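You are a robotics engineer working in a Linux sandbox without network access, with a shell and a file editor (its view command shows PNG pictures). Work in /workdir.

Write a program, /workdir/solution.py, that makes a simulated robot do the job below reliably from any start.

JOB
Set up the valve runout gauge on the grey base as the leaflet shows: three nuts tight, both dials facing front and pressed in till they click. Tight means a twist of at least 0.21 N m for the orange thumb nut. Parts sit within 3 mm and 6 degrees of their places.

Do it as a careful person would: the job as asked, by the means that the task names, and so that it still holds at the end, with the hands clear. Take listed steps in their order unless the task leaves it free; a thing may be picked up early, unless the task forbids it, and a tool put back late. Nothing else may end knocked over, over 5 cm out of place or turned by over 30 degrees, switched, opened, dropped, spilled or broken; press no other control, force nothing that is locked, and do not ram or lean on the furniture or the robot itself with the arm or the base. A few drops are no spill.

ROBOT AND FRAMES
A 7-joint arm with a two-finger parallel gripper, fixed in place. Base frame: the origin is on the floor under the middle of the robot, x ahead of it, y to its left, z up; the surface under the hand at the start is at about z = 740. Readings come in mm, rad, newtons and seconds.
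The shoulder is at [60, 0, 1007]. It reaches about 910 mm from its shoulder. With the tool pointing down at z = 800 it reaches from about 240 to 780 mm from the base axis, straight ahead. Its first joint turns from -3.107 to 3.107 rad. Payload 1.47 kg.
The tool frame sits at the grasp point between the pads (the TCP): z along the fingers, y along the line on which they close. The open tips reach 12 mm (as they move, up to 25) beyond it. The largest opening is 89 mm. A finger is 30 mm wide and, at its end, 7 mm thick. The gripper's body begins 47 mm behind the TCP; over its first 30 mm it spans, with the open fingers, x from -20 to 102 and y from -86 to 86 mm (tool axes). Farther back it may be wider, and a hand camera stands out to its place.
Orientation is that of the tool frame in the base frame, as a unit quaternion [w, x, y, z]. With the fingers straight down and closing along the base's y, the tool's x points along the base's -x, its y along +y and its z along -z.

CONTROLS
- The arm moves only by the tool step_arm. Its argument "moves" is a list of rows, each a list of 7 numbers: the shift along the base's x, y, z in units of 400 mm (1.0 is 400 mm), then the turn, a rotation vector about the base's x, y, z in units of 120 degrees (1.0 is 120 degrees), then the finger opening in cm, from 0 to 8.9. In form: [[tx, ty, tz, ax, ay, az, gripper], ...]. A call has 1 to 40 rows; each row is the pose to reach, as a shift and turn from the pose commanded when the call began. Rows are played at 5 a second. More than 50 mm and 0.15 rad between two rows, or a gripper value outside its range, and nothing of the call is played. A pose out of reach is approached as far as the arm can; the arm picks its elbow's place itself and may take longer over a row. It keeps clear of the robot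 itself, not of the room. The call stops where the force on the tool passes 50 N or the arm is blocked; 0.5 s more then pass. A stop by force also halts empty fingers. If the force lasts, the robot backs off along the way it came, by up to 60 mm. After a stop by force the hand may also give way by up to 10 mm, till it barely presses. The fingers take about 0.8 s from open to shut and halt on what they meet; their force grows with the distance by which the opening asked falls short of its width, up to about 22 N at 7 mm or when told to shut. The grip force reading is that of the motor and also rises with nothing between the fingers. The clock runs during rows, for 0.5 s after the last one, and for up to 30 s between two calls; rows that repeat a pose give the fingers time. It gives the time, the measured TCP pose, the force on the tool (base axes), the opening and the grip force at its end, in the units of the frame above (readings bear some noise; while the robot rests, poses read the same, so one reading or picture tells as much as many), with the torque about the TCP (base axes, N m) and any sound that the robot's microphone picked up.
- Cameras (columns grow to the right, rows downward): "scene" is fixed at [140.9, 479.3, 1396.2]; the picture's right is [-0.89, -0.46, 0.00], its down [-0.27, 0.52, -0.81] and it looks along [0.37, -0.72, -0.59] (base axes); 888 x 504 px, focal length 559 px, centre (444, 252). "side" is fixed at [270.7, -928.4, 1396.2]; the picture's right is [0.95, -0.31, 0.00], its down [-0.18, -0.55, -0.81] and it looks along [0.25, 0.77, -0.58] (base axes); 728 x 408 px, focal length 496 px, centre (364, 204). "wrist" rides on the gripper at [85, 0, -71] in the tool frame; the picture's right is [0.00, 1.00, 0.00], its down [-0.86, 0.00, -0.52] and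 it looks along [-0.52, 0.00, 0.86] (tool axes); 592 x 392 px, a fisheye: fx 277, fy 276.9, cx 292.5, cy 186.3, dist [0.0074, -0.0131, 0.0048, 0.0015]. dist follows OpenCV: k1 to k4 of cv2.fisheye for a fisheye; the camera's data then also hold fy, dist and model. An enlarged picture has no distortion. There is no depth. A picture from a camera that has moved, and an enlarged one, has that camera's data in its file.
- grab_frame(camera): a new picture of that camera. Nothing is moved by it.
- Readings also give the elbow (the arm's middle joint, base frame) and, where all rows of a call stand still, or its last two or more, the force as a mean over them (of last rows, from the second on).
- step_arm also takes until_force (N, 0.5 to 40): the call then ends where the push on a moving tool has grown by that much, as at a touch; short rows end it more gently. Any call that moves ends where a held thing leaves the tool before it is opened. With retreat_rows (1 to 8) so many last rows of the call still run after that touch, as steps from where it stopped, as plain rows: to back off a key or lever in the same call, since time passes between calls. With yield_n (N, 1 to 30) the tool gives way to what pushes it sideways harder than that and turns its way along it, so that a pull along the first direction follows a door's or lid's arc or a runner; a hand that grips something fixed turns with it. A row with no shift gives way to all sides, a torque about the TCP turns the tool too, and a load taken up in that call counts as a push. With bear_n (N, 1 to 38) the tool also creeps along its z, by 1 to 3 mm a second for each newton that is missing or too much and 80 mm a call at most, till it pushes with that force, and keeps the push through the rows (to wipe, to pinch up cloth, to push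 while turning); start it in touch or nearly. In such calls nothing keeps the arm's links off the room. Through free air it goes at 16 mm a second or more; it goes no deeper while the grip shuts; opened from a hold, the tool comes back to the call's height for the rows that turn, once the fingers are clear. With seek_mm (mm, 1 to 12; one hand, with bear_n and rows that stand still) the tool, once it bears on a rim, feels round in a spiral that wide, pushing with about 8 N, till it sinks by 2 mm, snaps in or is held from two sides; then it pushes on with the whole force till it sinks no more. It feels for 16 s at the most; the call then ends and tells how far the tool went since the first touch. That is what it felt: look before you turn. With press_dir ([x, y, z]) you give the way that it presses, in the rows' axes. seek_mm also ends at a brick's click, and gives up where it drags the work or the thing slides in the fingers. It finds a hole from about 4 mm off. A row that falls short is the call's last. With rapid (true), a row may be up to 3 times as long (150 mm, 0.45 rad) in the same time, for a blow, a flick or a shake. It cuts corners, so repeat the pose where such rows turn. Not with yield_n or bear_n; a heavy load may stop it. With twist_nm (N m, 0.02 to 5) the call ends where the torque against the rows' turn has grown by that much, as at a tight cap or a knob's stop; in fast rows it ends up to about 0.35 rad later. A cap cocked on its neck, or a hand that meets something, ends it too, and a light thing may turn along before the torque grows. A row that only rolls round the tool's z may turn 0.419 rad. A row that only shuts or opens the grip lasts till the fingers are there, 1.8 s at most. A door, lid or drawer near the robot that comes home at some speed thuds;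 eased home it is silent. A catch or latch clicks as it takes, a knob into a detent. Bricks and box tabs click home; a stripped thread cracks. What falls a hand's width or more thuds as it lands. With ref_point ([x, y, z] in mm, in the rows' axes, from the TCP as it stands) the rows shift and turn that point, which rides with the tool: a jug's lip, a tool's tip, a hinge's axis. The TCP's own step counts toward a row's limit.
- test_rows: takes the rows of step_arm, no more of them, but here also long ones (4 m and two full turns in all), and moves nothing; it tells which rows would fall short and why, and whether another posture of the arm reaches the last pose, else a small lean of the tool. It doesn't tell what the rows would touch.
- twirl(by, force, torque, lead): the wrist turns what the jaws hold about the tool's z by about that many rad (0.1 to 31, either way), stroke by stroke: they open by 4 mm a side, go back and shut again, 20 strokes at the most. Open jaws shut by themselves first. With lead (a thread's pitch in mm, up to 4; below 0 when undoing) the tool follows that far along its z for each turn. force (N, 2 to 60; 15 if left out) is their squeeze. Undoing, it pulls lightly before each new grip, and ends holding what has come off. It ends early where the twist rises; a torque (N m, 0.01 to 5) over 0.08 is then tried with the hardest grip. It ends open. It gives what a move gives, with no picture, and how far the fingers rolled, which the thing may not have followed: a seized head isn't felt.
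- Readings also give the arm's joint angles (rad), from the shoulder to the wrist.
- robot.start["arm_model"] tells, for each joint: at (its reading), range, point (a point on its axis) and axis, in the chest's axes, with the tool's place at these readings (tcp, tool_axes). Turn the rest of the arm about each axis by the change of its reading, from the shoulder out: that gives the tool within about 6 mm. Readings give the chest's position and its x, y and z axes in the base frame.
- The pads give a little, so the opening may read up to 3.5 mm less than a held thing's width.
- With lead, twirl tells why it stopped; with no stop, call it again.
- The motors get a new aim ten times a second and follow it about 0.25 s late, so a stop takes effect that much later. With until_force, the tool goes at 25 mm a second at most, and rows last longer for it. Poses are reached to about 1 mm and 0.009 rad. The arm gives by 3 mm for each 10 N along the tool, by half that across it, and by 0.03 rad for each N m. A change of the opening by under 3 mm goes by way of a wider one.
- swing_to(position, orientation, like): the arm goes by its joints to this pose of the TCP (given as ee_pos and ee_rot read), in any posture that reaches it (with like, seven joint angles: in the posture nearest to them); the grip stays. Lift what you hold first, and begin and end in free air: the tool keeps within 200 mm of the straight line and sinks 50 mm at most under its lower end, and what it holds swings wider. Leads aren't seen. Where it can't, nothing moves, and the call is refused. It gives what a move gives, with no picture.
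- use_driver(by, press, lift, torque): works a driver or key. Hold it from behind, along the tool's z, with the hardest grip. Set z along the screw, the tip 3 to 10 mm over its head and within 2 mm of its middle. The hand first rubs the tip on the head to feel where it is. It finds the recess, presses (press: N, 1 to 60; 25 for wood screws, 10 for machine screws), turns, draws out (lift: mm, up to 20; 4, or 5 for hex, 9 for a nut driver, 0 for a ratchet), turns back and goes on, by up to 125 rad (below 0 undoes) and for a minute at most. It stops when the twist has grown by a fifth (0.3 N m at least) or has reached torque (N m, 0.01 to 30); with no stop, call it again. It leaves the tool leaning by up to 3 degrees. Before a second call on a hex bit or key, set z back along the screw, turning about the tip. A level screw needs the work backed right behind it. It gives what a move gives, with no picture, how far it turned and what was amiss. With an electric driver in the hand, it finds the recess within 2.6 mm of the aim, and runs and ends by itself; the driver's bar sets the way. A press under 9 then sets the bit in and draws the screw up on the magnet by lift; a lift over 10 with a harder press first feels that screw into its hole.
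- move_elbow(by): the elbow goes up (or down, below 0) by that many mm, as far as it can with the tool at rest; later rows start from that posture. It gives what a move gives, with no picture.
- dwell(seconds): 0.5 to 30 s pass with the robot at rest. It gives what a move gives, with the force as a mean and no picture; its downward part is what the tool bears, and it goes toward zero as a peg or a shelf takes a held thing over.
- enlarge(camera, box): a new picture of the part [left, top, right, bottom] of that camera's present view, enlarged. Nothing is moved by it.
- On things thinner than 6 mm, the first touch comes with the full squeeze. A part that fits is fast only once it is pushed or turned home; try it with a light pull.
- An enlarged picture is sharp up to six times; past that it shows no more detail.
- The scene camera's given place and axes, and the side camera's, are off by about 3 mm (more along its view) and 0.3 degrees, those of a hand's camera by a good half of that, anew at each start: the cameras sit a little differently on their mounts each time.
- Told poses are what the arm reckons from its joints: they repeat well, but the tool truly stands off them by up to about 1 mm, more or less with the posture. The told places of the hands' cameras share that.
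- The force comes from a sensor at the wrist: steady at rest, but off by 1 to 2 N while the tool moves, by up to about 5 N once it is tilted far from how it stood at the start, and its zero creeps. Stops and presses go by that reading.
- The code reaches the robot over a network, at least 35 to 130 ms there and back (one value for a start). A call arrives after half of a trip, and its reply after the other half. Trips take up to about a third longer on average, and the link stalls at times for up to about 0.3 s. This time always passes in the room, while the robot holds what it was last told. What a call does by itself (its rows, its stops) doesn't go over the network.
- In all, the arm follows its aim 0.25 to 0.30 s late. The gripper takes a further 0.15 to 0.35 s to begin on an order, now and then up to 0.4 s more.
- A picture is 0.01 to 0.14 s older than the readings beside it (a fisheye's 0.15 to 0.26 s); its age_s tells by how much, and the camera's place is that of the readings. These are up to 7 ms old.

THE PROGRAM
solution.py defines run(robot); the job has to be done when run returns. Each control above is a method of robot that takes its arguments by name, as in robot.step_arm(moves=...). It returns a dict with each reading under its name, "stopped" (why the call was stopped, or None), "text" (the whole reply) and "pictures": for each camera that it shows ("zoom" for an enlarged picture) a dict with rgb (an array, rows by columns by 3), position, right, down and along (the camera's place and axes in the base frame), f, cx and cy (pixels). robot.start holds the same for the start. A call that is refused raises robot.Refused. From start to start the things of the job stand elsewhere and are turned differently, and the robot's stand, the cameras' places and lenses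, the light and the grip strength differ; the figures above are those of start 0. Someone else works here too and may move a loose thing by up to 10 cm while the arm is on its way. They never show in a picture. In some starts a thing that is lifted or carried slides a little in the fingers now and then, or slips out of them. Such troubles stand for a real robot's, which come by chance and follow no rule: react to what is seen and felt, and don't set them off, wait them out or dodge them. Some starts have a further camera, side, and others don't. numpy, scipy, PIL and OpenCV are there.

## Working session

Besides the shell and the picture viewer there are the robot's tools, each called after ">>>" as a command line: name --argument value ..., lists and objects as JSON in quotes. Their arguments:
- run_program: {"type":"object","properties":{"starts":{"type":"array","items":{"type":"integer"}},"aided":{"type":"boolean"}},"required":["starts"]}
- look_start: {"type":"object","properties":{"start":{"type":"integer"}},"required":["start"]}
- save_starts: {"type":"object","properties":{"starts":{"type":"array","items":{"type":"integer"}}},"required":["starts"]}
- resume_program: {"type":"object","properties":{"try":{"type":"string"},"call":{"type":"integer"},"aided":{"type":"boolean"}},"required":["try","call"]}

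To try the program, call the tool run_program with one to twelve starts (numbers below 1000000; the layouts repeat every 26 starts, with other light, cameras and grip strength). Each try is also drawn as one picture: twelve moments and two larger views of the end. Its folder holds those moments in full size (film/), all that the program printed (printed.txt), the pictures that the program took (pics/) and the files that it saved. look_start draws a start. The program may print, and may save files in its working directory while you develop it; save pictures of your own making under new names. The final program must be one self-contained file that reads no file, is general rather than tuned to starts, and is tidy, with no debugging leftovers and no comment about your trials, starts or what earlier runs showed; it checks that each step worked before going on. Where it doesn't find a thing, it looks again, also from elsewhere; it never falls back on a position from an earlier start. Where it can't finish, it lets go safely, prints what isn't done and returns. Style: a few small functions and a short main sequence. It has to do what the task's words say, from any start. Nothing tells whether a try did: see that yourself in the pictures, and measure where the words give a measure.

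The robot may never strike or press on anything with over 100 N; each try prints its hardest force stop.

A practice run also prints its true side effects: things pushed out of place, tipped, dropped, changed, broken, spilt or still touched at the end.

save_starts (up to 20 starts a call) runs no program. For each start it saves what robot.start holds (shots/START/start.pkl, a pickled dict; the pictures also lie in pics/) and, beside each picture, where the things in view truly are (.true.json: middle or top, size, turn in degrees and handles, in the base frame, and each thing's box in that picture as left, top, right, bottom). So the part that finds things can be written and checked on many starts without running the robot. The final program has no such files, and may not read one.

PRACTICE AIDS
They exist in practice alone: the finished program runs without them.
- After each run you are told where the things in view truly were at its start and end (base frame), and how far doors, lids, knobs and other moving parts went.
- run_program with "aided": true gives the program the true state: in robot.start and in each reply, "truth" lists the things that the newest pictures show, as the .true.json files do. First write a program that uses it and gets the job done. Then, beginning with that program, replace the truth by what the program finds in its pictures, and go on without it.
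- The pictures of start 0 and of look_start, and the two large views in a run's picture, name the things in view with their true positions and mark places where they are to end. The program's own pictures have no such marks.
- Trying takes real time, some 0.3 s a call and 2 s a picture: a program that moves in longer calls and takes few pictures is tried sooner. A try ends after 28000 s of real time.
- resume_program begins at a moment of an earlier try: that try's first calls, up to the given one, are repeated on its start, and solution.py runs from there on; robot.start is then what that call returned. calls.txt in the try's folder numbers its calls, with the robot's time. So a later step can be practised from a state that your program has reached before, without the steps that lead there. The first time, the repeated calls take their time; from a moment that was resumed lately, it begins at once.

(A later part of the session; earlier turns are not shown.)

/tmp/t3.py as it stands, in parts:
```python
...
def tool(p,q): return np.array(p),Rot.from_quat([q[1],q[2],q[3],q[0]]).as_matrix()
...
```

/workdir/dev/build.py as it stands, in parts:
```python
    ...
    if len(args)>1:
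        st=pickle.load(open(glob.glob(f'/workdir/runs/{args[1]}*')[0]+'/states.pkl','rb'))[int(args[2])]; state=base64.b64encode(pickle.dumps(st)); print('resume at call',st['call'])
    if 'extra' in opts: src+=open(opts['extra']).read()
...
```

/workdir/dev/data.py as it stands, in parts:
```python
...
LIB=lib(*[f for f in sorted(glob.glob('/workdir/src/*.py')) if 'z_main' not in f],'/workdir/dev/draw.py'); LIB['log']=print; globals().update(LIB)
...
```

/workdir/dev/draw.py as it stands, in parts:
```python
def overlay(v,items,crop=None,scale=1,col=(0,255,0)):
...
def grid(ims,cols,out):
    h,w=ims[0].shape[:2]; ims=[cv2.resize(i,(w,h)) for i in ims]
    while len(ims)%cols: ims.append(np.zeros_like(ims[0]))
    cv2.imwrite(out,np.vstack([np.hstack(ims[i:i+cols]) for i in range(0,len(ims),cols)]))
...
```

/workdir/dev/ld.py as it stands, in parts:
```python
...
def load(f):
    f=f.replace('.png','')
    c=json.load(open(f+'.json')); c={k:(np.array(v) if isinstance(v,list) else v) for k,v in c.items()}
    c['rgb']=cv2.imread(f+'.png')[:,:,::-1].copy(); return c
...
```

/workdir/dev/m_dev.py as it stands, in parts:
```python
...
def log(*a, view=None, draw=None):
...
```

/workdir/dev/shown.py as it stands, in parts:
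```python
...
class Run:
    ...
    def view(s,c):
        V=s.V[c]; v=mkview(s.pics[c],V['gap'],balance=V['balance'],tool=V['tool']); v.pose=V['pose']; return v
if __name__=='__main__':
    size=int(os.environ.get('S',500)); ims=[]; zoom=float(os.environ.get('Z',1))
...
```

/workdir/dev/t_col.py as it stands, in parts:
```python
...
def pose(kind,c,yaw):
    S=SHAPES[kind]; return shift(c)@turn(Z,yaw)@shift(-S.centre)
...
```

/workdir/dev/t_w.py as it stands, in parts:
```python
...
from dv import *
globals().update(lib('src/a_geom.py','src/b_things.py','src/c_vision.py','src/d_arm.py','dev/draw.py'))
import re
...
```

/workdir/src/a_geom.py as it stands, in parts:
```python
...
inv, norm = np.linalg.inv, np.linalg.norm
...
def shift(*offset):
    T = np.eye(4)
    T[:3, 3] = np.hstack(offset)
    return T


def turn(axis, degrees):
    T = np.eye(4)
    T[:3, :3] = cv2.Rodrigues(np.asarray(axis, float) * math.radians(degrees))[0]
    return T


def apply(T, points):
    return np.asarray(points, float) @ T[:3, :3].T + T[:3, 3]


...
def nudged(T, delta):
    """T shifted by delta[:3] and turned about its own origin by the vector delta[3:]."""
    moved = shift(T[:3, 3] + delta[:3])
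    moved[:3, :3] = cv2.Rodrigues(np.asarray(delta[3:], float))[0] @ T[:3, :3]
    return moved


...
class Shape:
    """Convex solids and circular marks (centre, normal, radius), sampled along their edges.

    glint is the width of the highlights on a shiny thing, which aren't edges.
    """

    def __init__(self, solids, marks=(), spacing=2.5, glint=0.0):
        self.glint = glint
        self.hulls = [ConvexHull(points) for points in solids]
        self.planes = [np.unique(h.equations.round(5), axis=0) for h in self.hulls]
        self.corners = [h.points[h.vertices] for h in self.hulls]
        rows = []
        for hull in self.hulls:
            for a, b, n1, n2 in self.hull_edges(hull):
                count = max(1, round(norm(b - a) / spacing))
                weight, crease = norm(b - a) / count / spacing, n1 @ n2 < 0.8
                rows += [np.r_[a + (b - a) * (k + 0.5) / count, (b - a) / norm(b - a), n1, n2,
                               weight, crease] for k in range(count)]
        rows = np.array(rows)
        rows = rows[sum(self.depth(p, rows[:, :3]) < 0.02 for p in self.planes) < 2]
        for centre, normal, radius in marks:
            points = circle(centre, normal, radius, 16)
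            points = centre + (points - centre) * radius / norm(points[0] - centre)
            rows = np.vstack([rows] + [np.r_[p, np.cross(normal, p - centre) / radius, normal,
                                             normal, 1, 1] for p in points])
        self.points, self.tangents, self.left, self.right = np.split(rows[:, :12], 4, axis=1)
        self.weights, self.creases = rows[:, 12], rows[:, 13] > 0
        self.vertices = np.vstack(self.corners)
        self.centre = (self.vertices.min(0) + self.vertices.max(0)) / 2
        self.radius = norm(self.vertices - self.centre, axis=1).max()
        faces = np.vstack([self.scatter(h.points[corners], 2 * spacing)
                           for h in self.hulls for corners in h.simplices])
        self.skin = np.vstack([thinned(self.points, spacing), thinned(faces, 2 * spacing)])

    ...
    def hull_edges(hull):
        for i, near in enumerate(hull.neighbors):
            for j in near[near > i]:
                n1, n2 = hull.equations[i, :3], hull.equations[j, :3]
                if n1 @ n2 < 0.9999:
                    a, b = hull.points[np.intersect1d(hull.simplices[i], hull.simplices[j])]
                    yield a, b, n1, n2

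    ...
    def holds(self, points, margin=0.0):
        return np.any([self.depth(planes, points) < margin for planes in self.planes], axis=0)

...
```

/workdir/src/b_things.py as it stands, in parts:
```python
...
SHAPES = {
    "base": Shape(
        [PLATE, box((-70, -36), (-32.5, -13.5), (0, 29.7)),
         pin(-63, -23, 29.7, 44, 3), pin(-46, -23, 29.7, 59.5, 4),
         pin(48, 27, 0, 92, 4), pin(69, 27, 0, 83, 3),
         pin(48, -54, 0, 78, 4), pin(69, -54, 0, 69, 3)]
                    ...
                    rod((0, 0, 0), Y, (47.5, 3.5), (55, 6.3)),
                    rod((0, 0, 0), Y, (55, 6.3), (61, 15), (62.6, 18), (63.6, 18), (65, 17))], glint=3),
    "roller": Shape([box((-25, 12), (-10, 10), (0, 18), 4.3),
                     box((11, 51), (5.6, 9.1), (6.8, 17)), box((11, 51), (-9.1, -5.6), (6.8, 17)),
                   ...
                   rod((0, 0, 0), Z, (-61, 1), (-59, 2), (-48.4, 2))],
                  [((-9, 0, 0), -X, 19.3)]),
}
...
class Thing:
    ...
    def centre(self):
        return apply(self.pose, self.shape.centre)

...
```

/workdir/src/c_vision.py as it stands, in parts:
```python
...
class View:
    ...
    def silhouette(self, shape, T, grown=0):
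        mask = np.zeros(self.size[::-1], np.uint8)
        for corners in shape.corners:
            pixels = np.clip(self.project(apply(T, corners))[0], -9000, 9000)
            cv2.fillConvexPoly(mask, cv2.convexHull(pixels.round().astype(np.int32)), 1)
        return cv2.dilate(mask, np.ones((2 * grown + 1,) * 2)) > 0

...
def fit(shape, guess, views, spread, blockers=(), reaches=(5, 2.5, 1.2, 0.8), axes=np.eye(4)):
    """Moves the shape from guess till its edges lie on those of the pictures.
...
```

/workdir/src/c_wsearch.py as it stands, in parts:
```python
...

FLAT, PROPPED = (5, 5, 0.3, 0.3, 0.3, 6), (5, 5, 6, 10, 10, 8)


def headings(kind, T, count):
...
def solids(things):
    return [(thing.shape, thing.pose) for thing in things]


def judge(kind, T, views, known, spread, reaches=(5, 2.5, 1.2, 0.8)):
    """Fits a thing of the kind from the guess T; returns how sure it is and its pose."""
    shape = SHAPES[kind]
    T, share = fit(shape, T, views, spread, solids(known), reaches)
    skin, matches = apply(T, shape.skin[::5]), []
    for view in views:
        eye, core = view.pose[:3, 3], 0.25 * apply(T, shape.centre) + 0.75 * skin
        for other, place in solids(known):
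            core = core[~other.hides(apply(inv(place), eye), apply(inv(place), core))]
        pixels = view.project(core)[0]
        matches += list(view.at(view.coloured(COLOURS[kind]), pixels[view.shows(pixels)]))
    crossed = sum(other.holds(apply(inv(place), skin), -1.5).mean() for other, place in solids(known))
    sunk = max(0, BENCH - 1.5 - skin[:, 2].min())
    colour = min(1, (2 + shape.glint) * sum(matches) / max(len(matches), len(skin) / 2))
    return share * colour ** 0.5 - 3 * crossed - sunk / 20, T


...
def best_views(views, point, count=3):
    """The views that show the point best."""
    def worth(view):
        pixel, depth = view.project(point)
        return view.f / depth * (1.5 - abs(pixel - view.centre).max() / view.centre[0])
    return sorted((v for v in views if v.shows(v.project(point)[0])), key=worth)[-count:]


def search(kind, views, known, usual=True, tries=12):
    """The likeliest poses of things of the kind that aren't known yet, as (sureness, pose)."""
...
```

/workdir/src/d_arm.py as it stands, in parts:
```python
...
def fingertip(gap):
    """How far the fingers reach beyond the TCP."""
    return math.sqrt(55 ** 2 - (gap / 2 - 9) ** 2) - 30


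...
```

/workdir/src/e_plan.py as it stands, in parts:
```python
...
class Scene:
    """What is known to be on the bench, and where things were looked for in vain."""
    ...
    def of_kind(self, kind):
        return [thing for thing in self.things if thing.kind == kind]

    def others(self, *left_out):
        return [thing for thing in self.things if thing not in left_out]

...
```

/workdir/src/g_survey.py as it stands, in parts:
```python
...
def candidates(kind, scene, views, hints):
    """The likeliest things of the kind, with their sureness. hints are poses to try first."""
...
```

View /tmp/a.png

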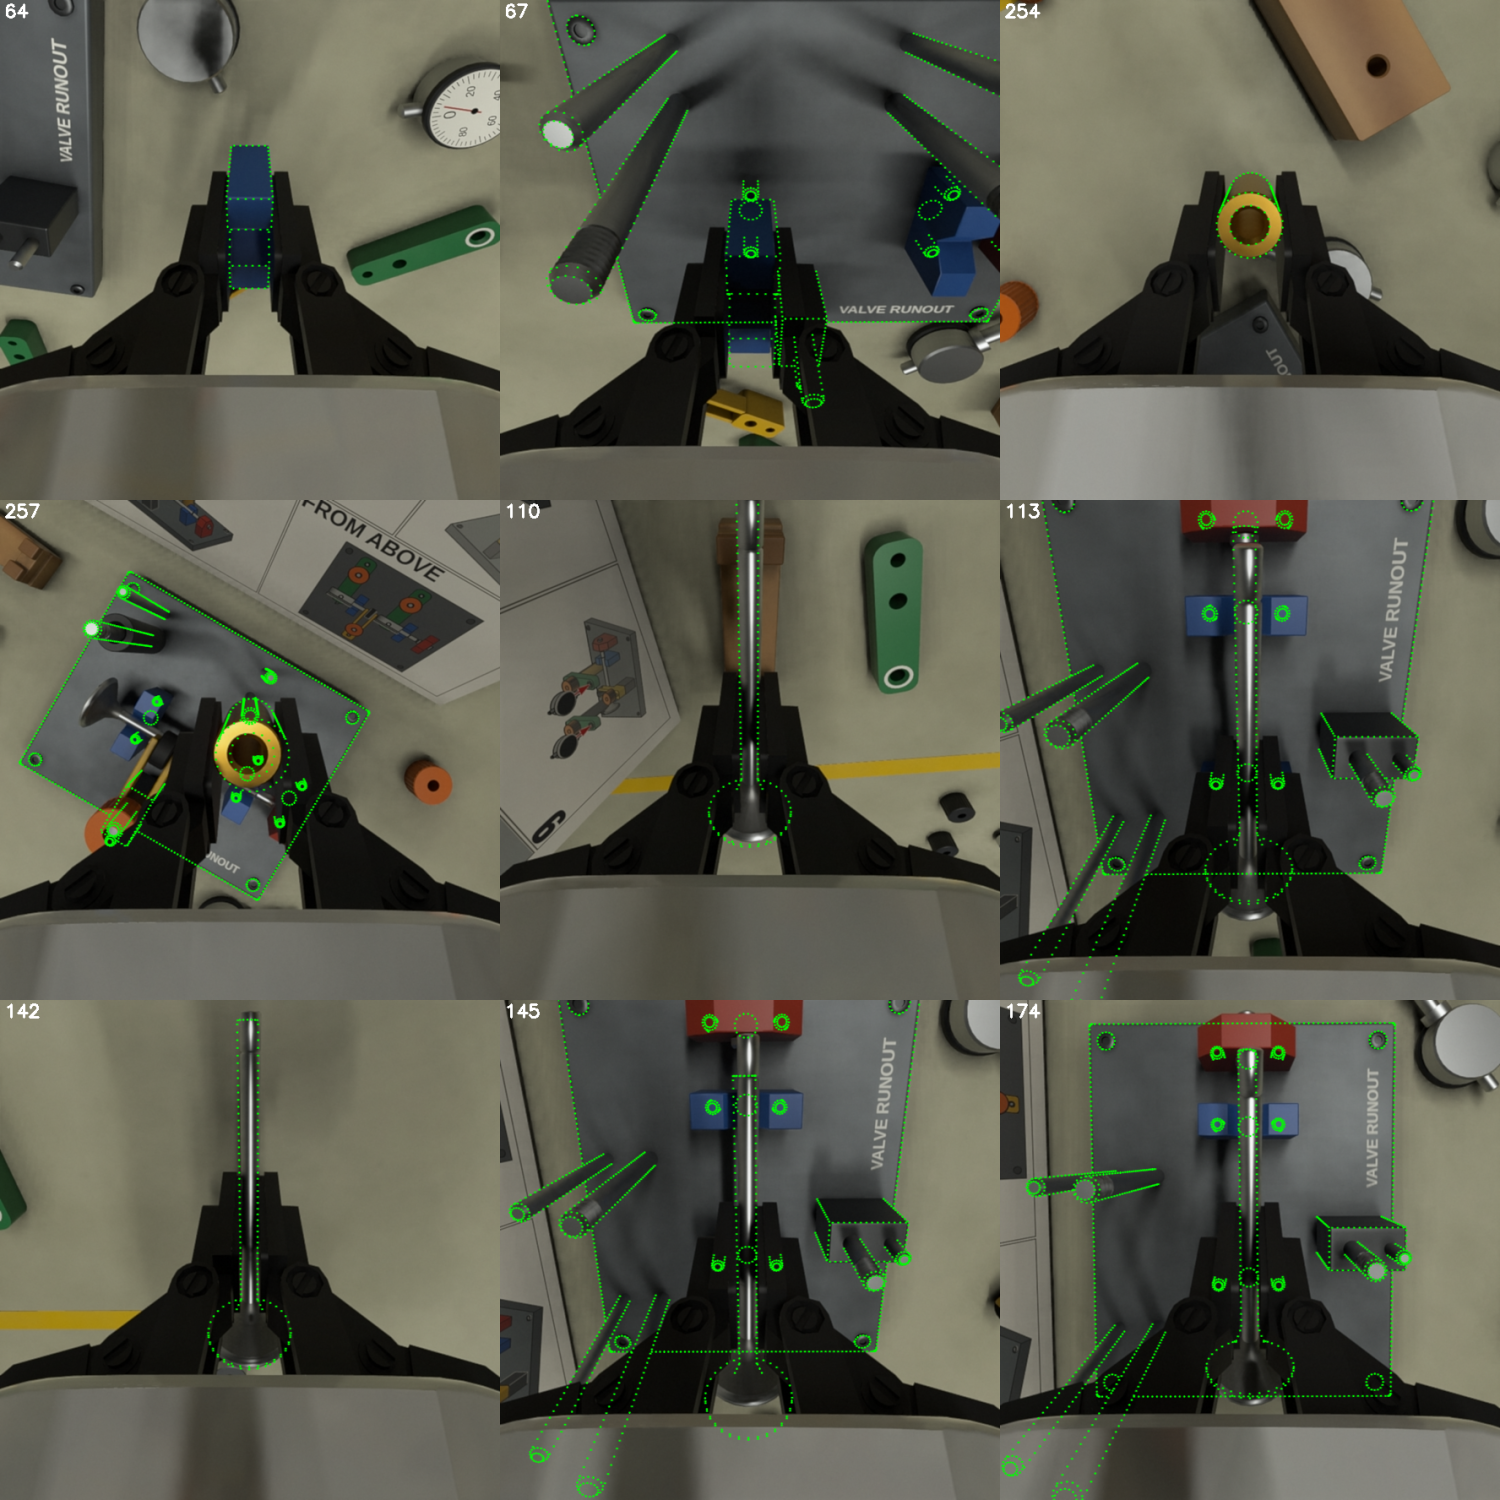

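```bash
cd /workdir; cat > dev/brief.py <<'E'
#!/usr/bin/env python3
# brief.py run_prefix... : only the unusual lines of a log
import sys,glob,re
import numpy as np
for a in sys.argv[1:]:
  for f in sorted(glob.glob(f'/workdir/runs/{a}*/log.txt')):
    print('##',f.split('/')[-2]); out=[]; t=0
    for l in open(f):
        w=l.split()
        if len(w)<2: continue
        if w[1]=='.':
            t=float(w[w.index('t')+1])
            m=re.search(r'heard:[^.;]*',l)
            if m and 'snap' not in m[0]: out.append(f'{w[0]} {m[0].strip()}')
            if 'left the tool' in l or 'blocked' in l or '50 N' in l: out.append(w[0]+' '+l[l.index('gap'):].strip()[:200])
            continue
        v=re.search(r'\[([-\d. ]+)\|([-\d. ]+)\]',l)
        if v: d,r=(np.array(x.split(),float) for x in v.groups()); s='[%s|%s]'%(' '.join('%.1f'%x for x in d),' '.join('%.0f'%x for x in r))
        k=w[1]
        if k=='===': out.append(f'\n{w[0]} #{w[3]} {w[4]} t{t:.0f}:')
        elif k=='found':
            if float(w[3])<0.8: out.append(f'{w[0]} found {w[2]} {w[3]} '+l[l.index('<'):l.index(']')+1])
        elif k=='confirm':
            if float(w[3])<0.85 or abs(d).max()>2: out.append(f'{w[0]} confirm {w[2]} {w[3]} {s}')
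        elif k=='held':
            if float(w[2])<0.6 or abs(d).max()>2.2 or abs(r).max()>3: out.append(f'{w[0]} held {w[2]} {s}')
        elif k=='owner':
            if float(w[2])<0.85 or abs(d).max()>1.3: out.append(f'{w[0]} owner {w[2]} {s}')
        elif k=='inspect':
            if float(w[2])<0.85 or abs(d).max()>1.5 or abs(r).max()>4.2: out.append(f'{w[0]} inspect {w[2]} {s}')
        elif k=='lowered':
            if abs(d[2])>1.8: out.append(f'{w[0]} low {d[2]:.1f}')
        elif k=='gripped':
            if abs(float(w[2])-float(w[3]))>1: out.append(f'{w[0]} gap {w[2]}/{w[3]}')
        elif k in('look','plan','clutter','base','leaflet'): pass
        elif k=='end': out.append(f'\n{l.strip()} t{t:.0f}')
        else: out.append(l.strip()[:160])
    print('; '.join(out).replace('; \n','\n').replace(':;',':'))
E
python3 dev/brief.py 015_start7 015_start12
```

```text
## 015_start7

11 #0 stop t29:
62 #1 vee t185: 65 gap 53.60/44; 67 MISHAP the grip missed; 95 low 9.3
99 #2 vee t294:
113 #3 valve t318: 115 confirm valve 0.83 [-0.2 1.3 0.0|0 0 1]; 119 held 0.64 [-0.9 -0.0 -9.4|-0 15 -0]; 122 held 0.83 [2.2 -0.2 8.8|-0 -13 -0]
127 #4 roller t344: 130 confirm roller 0.00 [-7.6 7.6 0.0|0 0 2]; 130 MISHAP it isn't where it was seen; 148 found dial 0.78 <[ 474.1 -583.8  749. ]
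162 #5 nut t448:
185 #6 black t638:
199 #7 brass t669:
213 #8 arm t702:
228 #9 arm t730: 234 held 0.65 [2.7 0.2 -8.1|0 -3 0]; 237 held 0.97 [-2.3 0.5 8.1|0 3 -0]
242 #10 nut t755:
265 #11 nut t951:
302 #12 dial t1178:
316 #13 dial t1213: 319 confirm dial 0.61 [0.3 -1.1 0.0|0 0 -1]; 319 MISHAP it isn't where it was seen; 341 confirm dial 0.66 [-1.1 -0.4 -0.3|0 0 -0]; 341 MISHAP it isn't where it was seen; 359 found dial 0.74 <[ 473.7 -582.5  748.2]; 362 confirm dial 0.75 [-1.1 -2.1 -0.7|0 1 2]; 362 MISHAP it isn't where it was seen; 380 found dial 0.76 <[ 473.7 -582.4  748.2]; 382 confirm dial 0.62 [-1.1 1.1 0.2|-1 -0 2]; 382 MISHAP it isn't where it was seen; 403 confirm dial 0.62 [-1.1 -0.9 -0.1|0 -0 2]; 403 MISHAP it isn't where it was seen; 420 found dial 0.78 <[ 472.9 -580.3  752.3]; 423 confirm dial 0.62 [-1.3 -6.5 -0.2|0 0 6]; 423 MISHAP it isn't where it was seen; 441 cand dial 0.68 <[ 572.  -211.2  761. ] [ 35.   81.3 111.9]>; 458 found dial 0.75 <[ 572.3 -211.4  761. ]; 460 confirm dial 0.72 [-0.5 -0.5 -0.0|-1 -0 -1]; 460 MISHAP it isn't where it was seen; 478 cand dial 0.66 <[ 473.5 -582.5  748.2] [-80.2  61.5  80.2]>; 494 found dial 0.65 <[ 473.9 -583.8  749. ]; 496 confirm dial 0.74 [0.2 0.1 -0.1|-0 -0 3]; 498 gap 39.50/42; 500 held 0.74 [-5.9 0.1 5.7|-0 -5 0]; 505 low -3.3; 508 inspect 0.72 [1.1 -2.1 -2.2|3 -0 -0]; 510 confirm dial 0.72 [0.2 0.5 0.1|-0 0 0]; 510 MISHAP it isn't where it was seen; 530 found dial 0.77 <[481.7 139.7 748.2]; 532 confirm dial 0.71 [0.3 0.3 -0.6|-1 -1 1]; 532 MISHAP it isn't where it was seen; 550 found dial 0.75 <[481.1 141.  748.1]; 552 confirm dial 0.72 [0.3 1.0 -0.6|1 0 -2]; 552 MISHAP it isn't where it was seen; 569 found dial 0.74 <[480.9 141.2 748.1]; 571 confirm dial 0.73 [1.2 0.8 -0.7|1 -0 0]; 571 MISHAP it isn't where it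 was seen
572 end real 3507 t2121
## 015_start12

9 #0 stop t25: 35 held 0.64 [-2.9 0.1 2.5|0 1 0]; 38 held 0.97 [3.3 0.2 -2.7|0 -1 0]
43 #1 vee t124:
57 #2 vee t149:
72 #3 valve t177: 75 confirm valve 0.84 [0.3 -0.8 0.1|0 -0 0]; 79 held 0.84 [0.1 0.1 8.7|0 -13 -0]; 82 held 0.82 [-1.7 0.0 8.7|0 -13 -0]; 82 MISHAP it has slid too far in the fingers; 107 confirm valve 0.58 [0.9 0.3 0.0|-0 0 1]; 107 MISHAP it isn't where it was seen; 129 confirm valve 0.55 [-0.6 5.8 0.1|1 -0 -1]; 129 MISHAP it isn't where it was seen; 151 confirm valve 0.71 [0.3 -5.5 0.0|0 0 0]; 153 confirm valve 0.63 [-0.3 2.0 -0.1|-0 -0 0]; 157 held 0.43 [-7.9 0.1 9.3|-0 -15 0]; 160 held 0.78 [0.3 -0.1 -1.1|0 15 -0]; 162 low -2.1
165 #4 roller t423:
179 #5 nut t455:
202 #6 black t648: 213 low 45.5
217 #7 brass t682:
232 #8 arm t718:
247 #9 arm t747: 258 low 13.2
262 #10 nut t776:
285 #11 nut t983:
308 #12 dial t1174:
322 #13 dial t1210: 324 confirm dial 0.84 [2.2 -3.5 -0.1|-0 0 7]; 328 confirm dial 0.85 [-3.4 -0.0 0.4|0 -0 5]; 332 held 0.77 [-3.2 -0.1 4.2|-1 -12 1]; 335 held 0.81 [-0.8 0.1 0.3|1 -16 -1]; 337 low 3.1; 338 low 3.0; 344 low 5.2; 348 held 0.92 [2.3 -0.1 -1.8|-2 4 -2]; 350 low 5.3; 351 low 5.3; 352 MISHAP it doesn't go in; 379 gap 39.30/42; 392 confirm dial 0.04 [1.3 -0.9 0.0|0 0 1]; 392 MISHAP it isn't where it was seen; 414 confirm dial 0.51 [-1.7 -7.2 -0.2|0 -0 2]; 414 MISHAP it isn't where it was seen; 435 confirm dial 0.58 [0.9 -0.6 -0.0|0 -0 -1]; 435 MISHAP it isn't where it was seen; 453 found dial 0.79 <[ 470.8 -480.8  752.3]; 456 confirm dial 0.50 [-0.8 -5.6 -0.2|-0 0 1]; 456 MISHAP it isn't where it was seen; 474 found dial 0.74 <[ 471.  -483.4  748.2]; 476 confirm dial 0.68 [1.0 -2.2 -0.4|-0 0 -0]; 476 MISHAP it isn't where it was seen; 494 found dial 0.73 <[ 471.3 -483.3  748.2]; 497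 confirm dial 0.50 [1.2 -2.2 -0.6|-0 1 -1]; 497 MISHAP it isn't where it was seen; 515 cand dial 0.72 <[ 470.9 -483.4  748.2] [-95.3  47.9  95.3]>; 531 found dial 0.70 <[ 471.2 -483.3  748.2]; 533 confirm dial 0.62 [0.5 -0.9 -0.4|0 0 1]; 533 MISHAP it isn't where it was seen; 553 cand dial 0.67 <[ 471.3 -480.9  752.3] [-90.6  70.   72.1]>; 570 found dial 0.64 <[ 471.4 -484.4  749. ]; 572 confirm dial 0.62 [0.8 -0.5 -0.1|0 -0 0]; 572 MISHAP it isn't where it was seen; 592 cand dial 0.67 <[ 471.3 -480.9  752.3] [-91.   69.7  72.4]>; 609 found dial 0.59 <[ 472.2 -481.1  752.2]; 611 confirm dial 0.57 [-2.9 -3.7 0.4|0 0 -3]; 611 MISHAP it isn't where it was seen
612 end real 3442 t2151
```

```bash
cd /workdir; sed -n '/^6[3-7] /p' runs/015_start7/log.txt | cut -c1-260; cd dev; S=375 python3 shown.py 015_start7 64 130 319 341 460 496 015_start4 76 80 83 125 170 182 015_start12 107 129 324 328
```

```text
63    . step_arm 36  t 194.00 [566.2, -172.2, 827.7] F [-0.2, -0.1, 0.1] T [0.02, -0.03, -0.02] gap 53.60 q [-0.2  0.4 -0.1  2.   0.   0.8  2.2] 
64 look
64 confirm vee 0.98 [-0.39 0.03 -0.14 | 0.10 -0.31 0.10]
65    . step_arm 13 {'until_force': 6} t 196.60 [565.1, -171.4, 799.1] F [-0.9, 0.5, 2.1] T [-0.04, -0.04, -0.03] gap 53.60 q [-0.2  0.4 -0.1  2.   0.1  0.7  2.2] stopped in row 8: FORCE
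65 gripped 53.60 44 [-0.9  0.5  2.1] [-0.00 0.31 31.77 | -0.26 0.04 0.14]
66    . step_arm 3  t 198.10 [565.1, -171.4, 799.5] F [-0.3, 0.9, 1.9] T [-0.02, -0.05, -0.02] gap 53.60 q [-0.2  0.4 -0.1  2.   0.1  0.7  2.2] 
67    . step_arm 1  t 198.90 [563.6, -172.2, 826.6] F [-0.1, 0.2, 0.2] T [-0.03, -0.03, -0.02] gap 53.60 q [-0.2  0.4 -0.1  2.   0.1  0.8  2.2] 
67 MISHAP the grip missed
```

View /tmp/a.png

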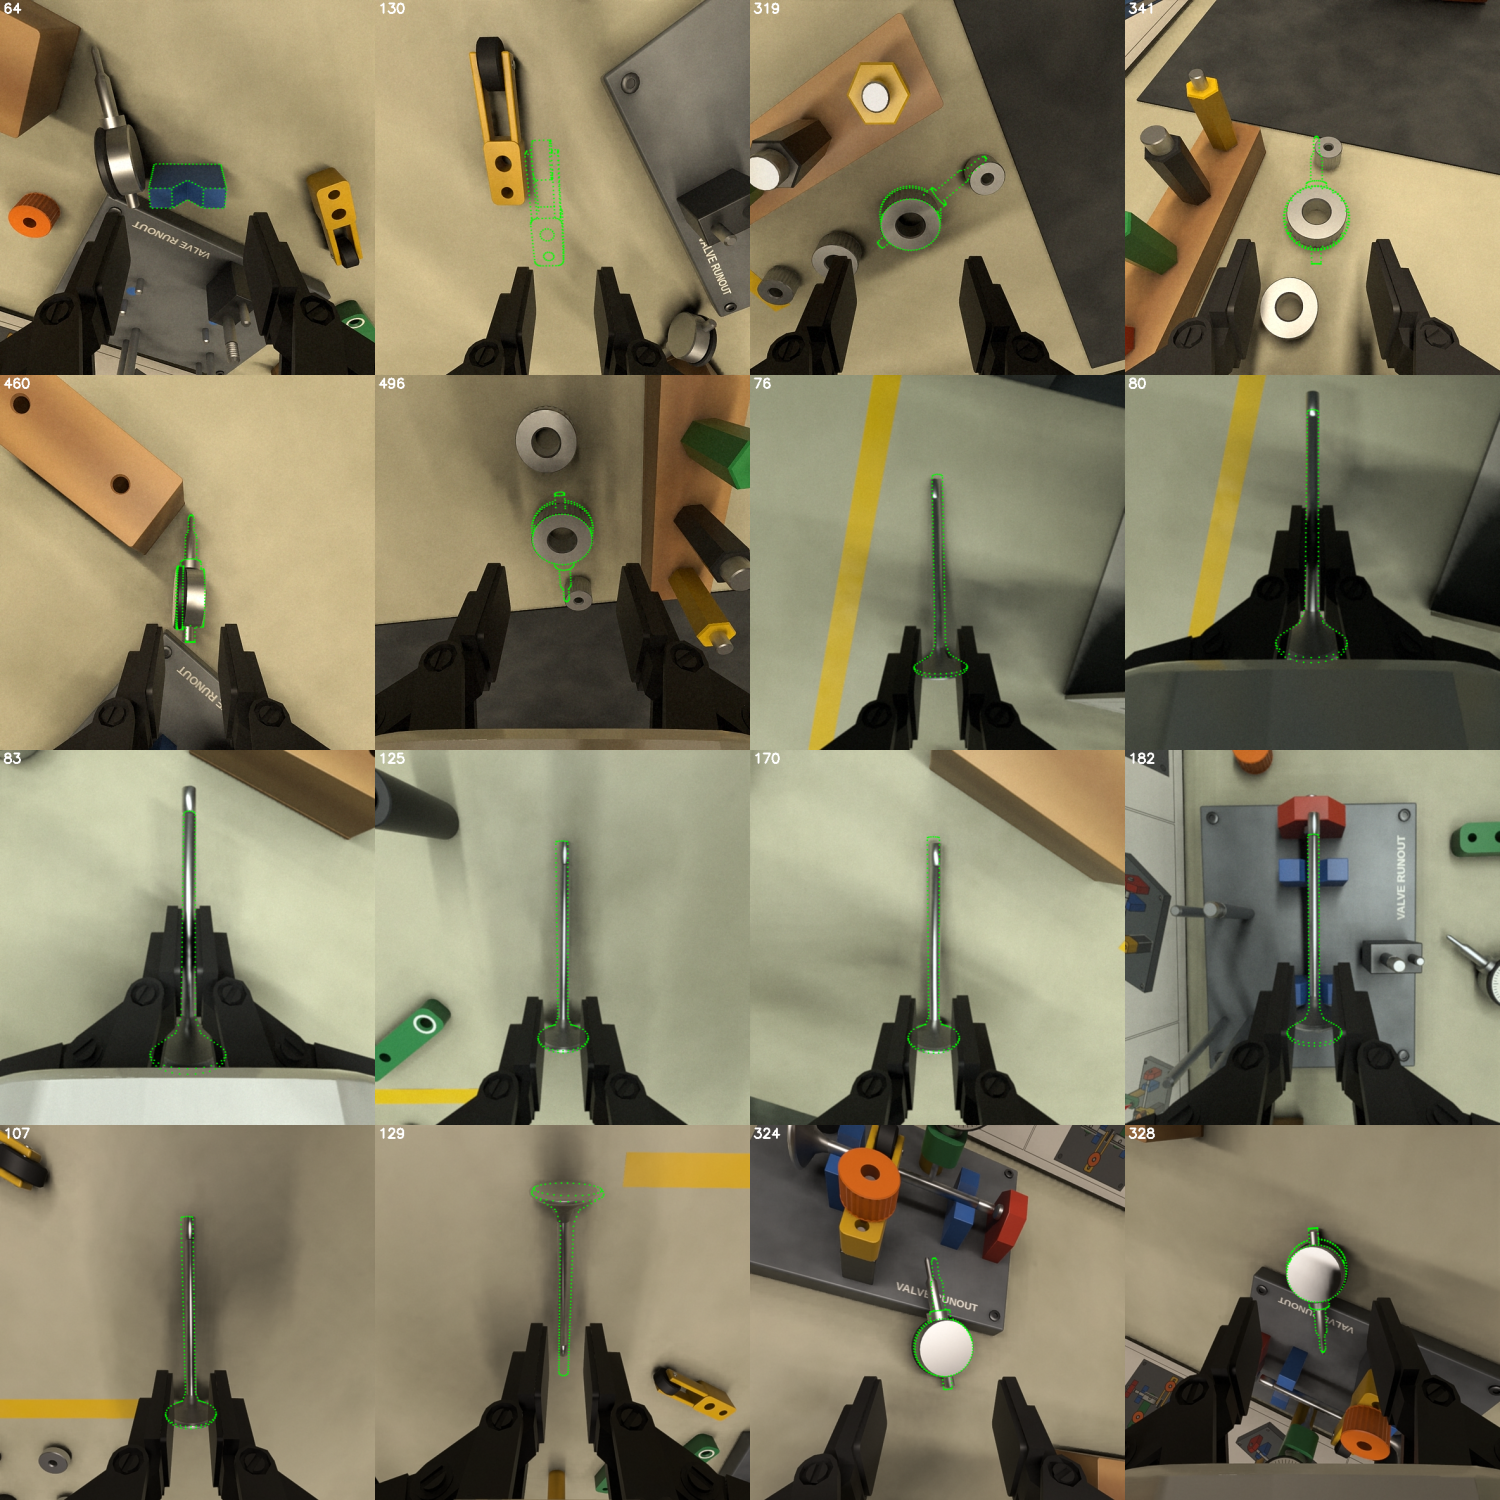

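```bash
cd /workdir/dev; cat > mk_held.py <<'E'
# collects in-hand views with the pose that the grip implies -> held.pkl
from shown import *
import re
out=[]
for name in sys.argv[1:]:
    r=Run(name); prior=None
    for l in open(r.f+'/log.txt'):
        w=l.split()
        if len(w)<2: continue
        if w[1]=='gripped': prior=None; n=0
        if w[1]=='held':
            c=int(w[0]); _,kind,T=[d for d in r.V[c]['draw'] if d[0]=='held'][0]
            d=np.array(re.search(r'\[(.*)\]',l)[1].replace('|','').split(),float); d[3:]=np.radians(d[3:])
            if prior is None: prior=nudged(inv(r.V[c]['tool'])@T,-d)
            out.append((name,c,kind,prior,n)); n+=1
pickle.dump(out,open('held.pkl','wb')); print(len(out))
E
python3 mk_held.py 015_start0 015_start7 015_start12 015_start4
cat > t_held.py <<'E'
from shown import *
H=pickle.load(open('held.pkl','rb')); runs={}
rng=np.random.default_rng(0)
seen=collections.Counter()
for name,c,kind,prior,n in H:
    seen[name,kind]+=1
    if seen[name,kind]>6: continue
    r=runs.setdefault(name,None) or Run(name); runs[name]=r; v=r.view(c); shape=SHAPES[kind]; tool=v.tool; gap=r.V[c]['gap']
    pads=shift(0,0,fingertip(gap)-8); tw=3 if kind=='dial' else .4
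    res=[]
    for x,z,a in itertools.product((0,-7,7),(0,-7,7),(0,-14,14)):
        T,s=fit(shape,tool@shift(x,0,z)@pads@turn(Y,a)@inv(pads)@prior,[v],(3,.2,2,tw,4,tw),axes=tool)
        away=norm(apply(T,shape.vertices)-apply(tool@prior,shape.vertices),axis=1).mean()
        sil=v.silhouette(shape,T)
        res.append((s,away))
    res=np.array(res); far=res[res[:,1]>4.5]
    print(name[4:],c,kind,n,'%.2f %.1f'%tuple(res[0]),'far %.2f %.1f'%tuple(far[far[:,0].argmax()]), '***' if far[:,0].max()>res[0,0]-0.03 else '')
E
python3 t_held.py > /tmp/h.txt; grep -c . /tmp/h.txt; grep '\*\*\*' /tmp/h.txt
```

```text
164
112
start0 50 vee 0 0.89 1.7 far 0.87 5.5 ***
start0 110 valve 0 0.85 2.0 far 0.99 10.6 ***
start0 113 valve 1 0.69 2.1 far 0.80 6.4 ***
start0 142 valve 0 0.76 0.5 far 0.81 8.8 ***
start0 145 valve 1 0.61 3.2 far 0.76 6.3 ***
start0 157 valve 2 0.79 0.5 far 0.88 6.8 ***
start0 171 valve 0 0.52 0.5 far 0.74 6.5 ***
start0 219 nut 1 0.94 3.5 far 0.94 4.7 ***
start0 239 black 0 1.00 1.3 far 1.00 4.7 ***
start0 242 black 1 0.99 1.4 far 1.00 5.0 ***
start0 254 brass 0 0.99 2.0 far 1.00 9.5 ***
start0 257 brass 1 0.58 1.3 far 0.65 9.7 ***
start0 298 nut 0 0.99 1.5 far 0.99 5.7 ***
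start0 312 nut 0 1.00 1.6 far 0.99 4.6 ***
start0 376 dial 1 0.93 1.5 far 0.91 4.7 ***
start0 390 dial 1 0.86 0.9 far 0.85 5.1 ***
start7 90 vee 0 0.98 1.6 far 0.95 5.9 ***
start7 119 valve 0 0.42 1.6 far 0.65 8.6 ***
start7 122 valve 1 0.81 0.8 far 0.83 6.9 ***
start7 168 nut 0 0.98 1.3 far 0.97 6.2 ***
start7 191 black 0 0.93 1.7 far 0.91 7.6 ***
start7 194 black 1 0.91 1.4 far 0.89 7.0 ***
start7 205 brass 0 0.96 1.0 far 0.97 10.2 ***
start7 208 brass 1 0.90 1.3 far 0.95 10.2 ***
start7 234 arm 0 0.53 0.3 far 0.65 9.3 ***
start7 500 dial 0 0.66 2.2 far 0.74 7.7 ***
start7 503 dial 1 0.62 0.3 far 0.59 7.3 ***
start12 35 stop 0 0.58 0.6 far 0.63 8.8 ***
start12 49 vee 0 0.95 1.7 far 0.92 5.3 ***
start12 79 valve 0 0.76 2.7 far 0.84 11.1 ***
start12 82 valve 1 0.72 3.3 far 0.80 7.9 ***
start12 157 valve 0 0.16 0.7 far 0.44 8.6 ***
start12 160 valve 1 0.57 3.3 far 0.76 17.8 ***
start12 242 arm 1 0.62 1.0 far 0.59 8.9 ***
start12 332 dial 0 0.72 2.0 far 0.77 5.5 ***
start12 335 dial 1 0.72 0.9 far 0.84 6.6 ***
start12 342 dial 2 0.70 1.5 far 0.85 6.9 ***
start12 348 dial 3 0.70 2.4 far 0.87 6.5 ***
start4 50 vee 0 0.67 2.0 far 0.66 7.3 ***
start4 80 valve 0 0.71 2.3 far 0.86 11.8 ***
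start4 83 valve 1 0.84 2.2 far 0.97 13.6 ***
start4 90 valve 2 0.92 2.1 far 1.00 13.5 ***
start4 96 valve 3 0.89 2.3 far 1.00 13.6 ***
start4 129 valve 0 0.66 0.4 far 0.73 10.4 ***
start4 132 valve 1 0.70 1.0 far 0.68 19.4 ***
start4 242 roller 1 0.89 1.0 far 0.87 6.4 ***
```

```bash
cd /workdir/dev; cat > t_held2.py <<'E'
from shown import *
H={(h[0],h[1]):h for h in pickle.load(open('held.pkl','rb'))}; ims=[]
for a in sys.argv[1:]:
    s,c=a.split(':'); name,c,kind,prior,n=H['015_start'+s,int(c)]
    r=Run(name); v=r.view(c); shape=SHAPES[kind]
    T,sh=fit(shape,v.tool@prior,[v],(3,.2,2,.4,4,.4),axes=v.tool)
    v.rgb=(255*(v.rgb/255.)**0.6).astype(np.uint8)
    ims.append(overlay(v,[(shape,T)],crop=(500,500),scale=2 if kind!='valve' else 1))
grid(ims,3,'/tmp/a.png')
E
python3 t_held2.py 7:234 12:35 0:257 4:50 0:67 12:242 12:157 7:119 12:335
```

```text
(no output)
```

View /tmp/a.png

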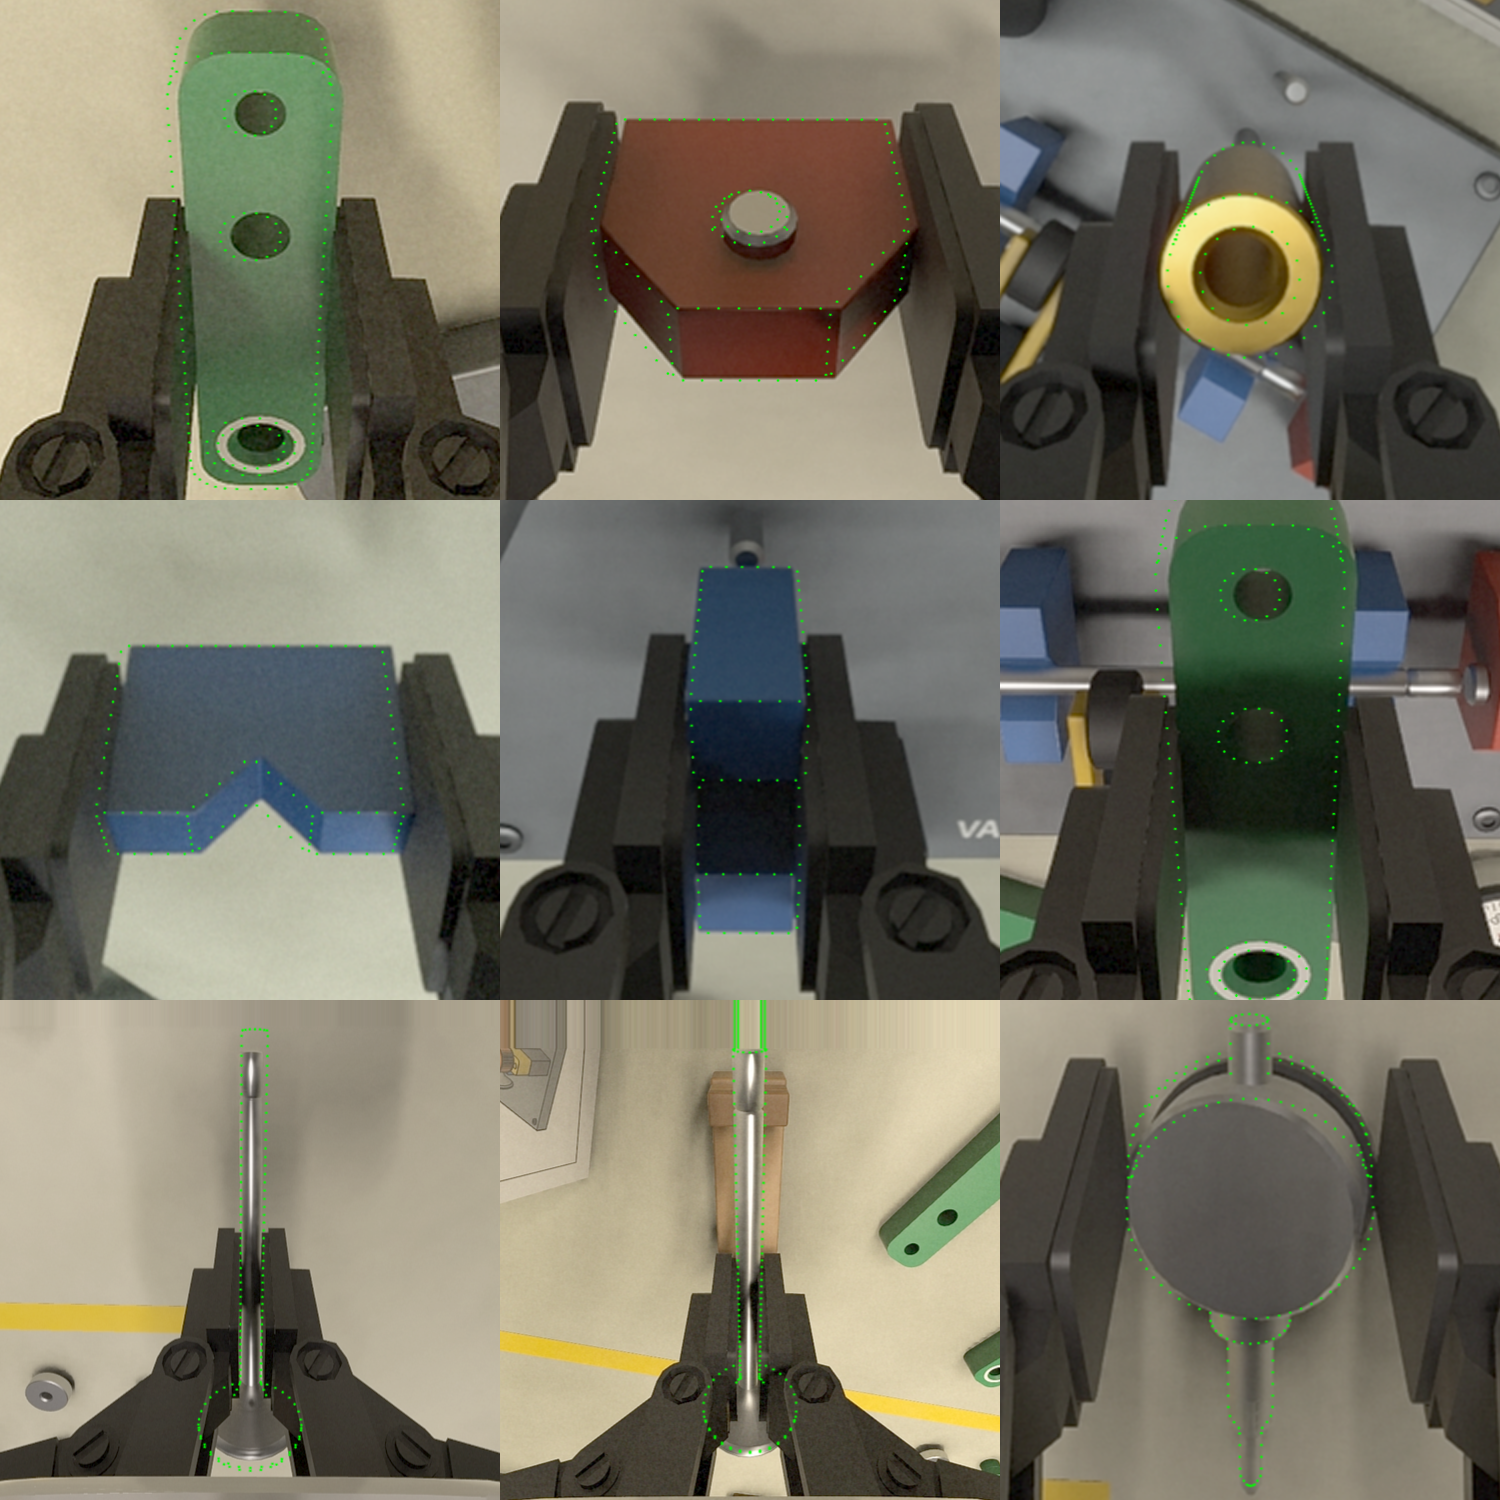

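```bash
cd /workdir; python3 - <<'E'
p='src/a_geom.py'; s=open(p).read()
s=s.replace('''    glint is the width of the highlights on a shiny thing, which aren't edges.
    """

    def __init__(self, solids, marks=(), spacing=2.5, glint=0.0):''','''    stress tells how much each solid's edges count, where small solids tell the thing from others.
    glint is the width of the highlights on a shiny thing, which aren't edges.
    """

    def __init__(self, solids, marks=(), spacing=2.5, stress=itertools.repeat(1), glint=0.0):''')
s=s.replace('''        for hull in self.hulls:
            for a, b, n1, n2 in self.hull_edges(hull):
                count = max(1, round(norm(b - a) / spacing))
                weight, crease = norm(b - a) / count / spacing, n1 @ n2 < 0.8''','''        for hull, factor in zip(self.hulls, stress):
            for a, b, n1, n2 in self.hull_edges(hull):
                count = max(1, round(norm(b - a) / spacing))
                weight, crease = factor * norm(b - a) / count / spacing, n1 @ n2 < 0.8''')
open(p,'w').write(s)
p='src/b_things.py'; s=open(p).read()
s=s.replace("(63.6, 18), (65, 17))], glint=3),","(63.6, 18), (65, 17))],\n                   stress=(0.6, 1.5, 1.5), glint=3),")
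s=s.replace("[((-9, 0, 0), -X, 19.3)]),","[((-9, 0, 0), -X, 19.3)], stress=(0.7, 0.7, 1, 2, 3, 3)),")
open(p,'w').write(s)
p='src/c_wsearch.py'; s=open(p).read()
s=s.replace('''    crossed = sum(other.holds(apply(inv(place), skin), -1.5).mean() for other, place in solids(known))
''','''    crossed = sum(other.shape.holds(apply(inv(other.pose), skin), -1.5).mean()
                  for other in known if (kind, other.kind) not in SOCKETS)
''')
s=s.replace('''FLAT, PROPPED = (5, 5, 0.3, 0.3, 0.3, 6), (5, 5, 6, 10, 10, 8)
''','''FLAT, PROPPED = (5, 5, 0.3, 0.3, 0.3, 6), (5, 5, 6, 10, 10, 8)
SOCKETS = {("dial", "holder"), ("dial", "arm")}
''')
open(p,'w').write(s)
E
cd dev; cat > t_survey2.py <<'E'
# t_survey2.py run:first:last:state kinds... : candidates in the survey views of a run
from shown import *
LIB['log']=lambda *a: None
def setup(spec):
    name,a,b,st=spec.split(':'); r=Run(name); S=pickle.load(open(r.f+'/states.pkl','rb'))[int(st)]
    things=[Thing(k,T) for k,T,_ in S['things']]
    for t,s in zip(things,S['things']): t.seated=s[2]
    scene=Scene(things[0]); scene.things=things
    return r,scene,[r.view(c) for c in sorted(r.V) if int(a)<=c<=int(b)]
if __name__=='__main__':
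  ims=[]
  for spec in sys.argv[2:]:
    r,scene,vs=setup(spec); kind=sys.argv[1]; t0=time.time()
    scene.things=[t for t in scene.things if t.kind!=kind or t.seated]
    LIB['COUNTS'][kind]=len(scene.of_kind(kind))+3
    for s,t in candidates(kind,scene,vs,[]):
        print(spec,'%.2f'%s,t.centre.round(),t.pose[2,:3].round(2))
        v=best_views(vs,t.centre,1)[0]; im=overlay(v,[(t.shape,t.pose)],crop=(370,370),scale=1.6); cv2.putText(im,'%.2f'%s,(5,20),0,0.7,(255,255,255),2); ims.append(im)
    print(round(time.time()-t0))
  grid(ims,min(len(ims),4),'/tmp/a.png')
E
python3 t_survey2.py dial 015_start7:12:30:1 015_start7:425:458:13 015_start12:10:28:1 015_start12:353:372:13
```

```text
015_start7:12:30:1 0.97 [ 433. -376.  749.] [-1. -0.  0.]
015_start7:12:30:1 0.76 [ 561. -221.  756.] [-0.    0.95  0.31]
015_start7:12:30:1 -0.23 [ 604. -162.  756.] [-0.    0.95  0.31]
43
015_start7:425:458:13 0.76 [ 562. -223.  756.] [-0.12  0.95  0.28]
015_start7:425:458:13 0.66 [ 473. -599.  749.] [-1. -0.  0.]
015_start7:425:458:13 -0.18 [ 604. -166.  756.] [-0.    0.95  0.31]
62
015_start12:10:28:1 0.87 [591. -57. 757.] [ 0.97 -0.   -0.22]
015_start12:10:28:1 0.82 [ 568. -100.  749.] [-1. -0. -0.]
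53
015_start12:353:372:13 0.99 [479. 122. 749.] [ 1. -0. -0.]
015_start12:353:372:13 -0.44 [ 648. -103.  756.] [ 0.   -0.95  0.31]
015_start12:353:372:13 -0.51 [751. -67. 756.] [0.   0.95 0.31]
36
```

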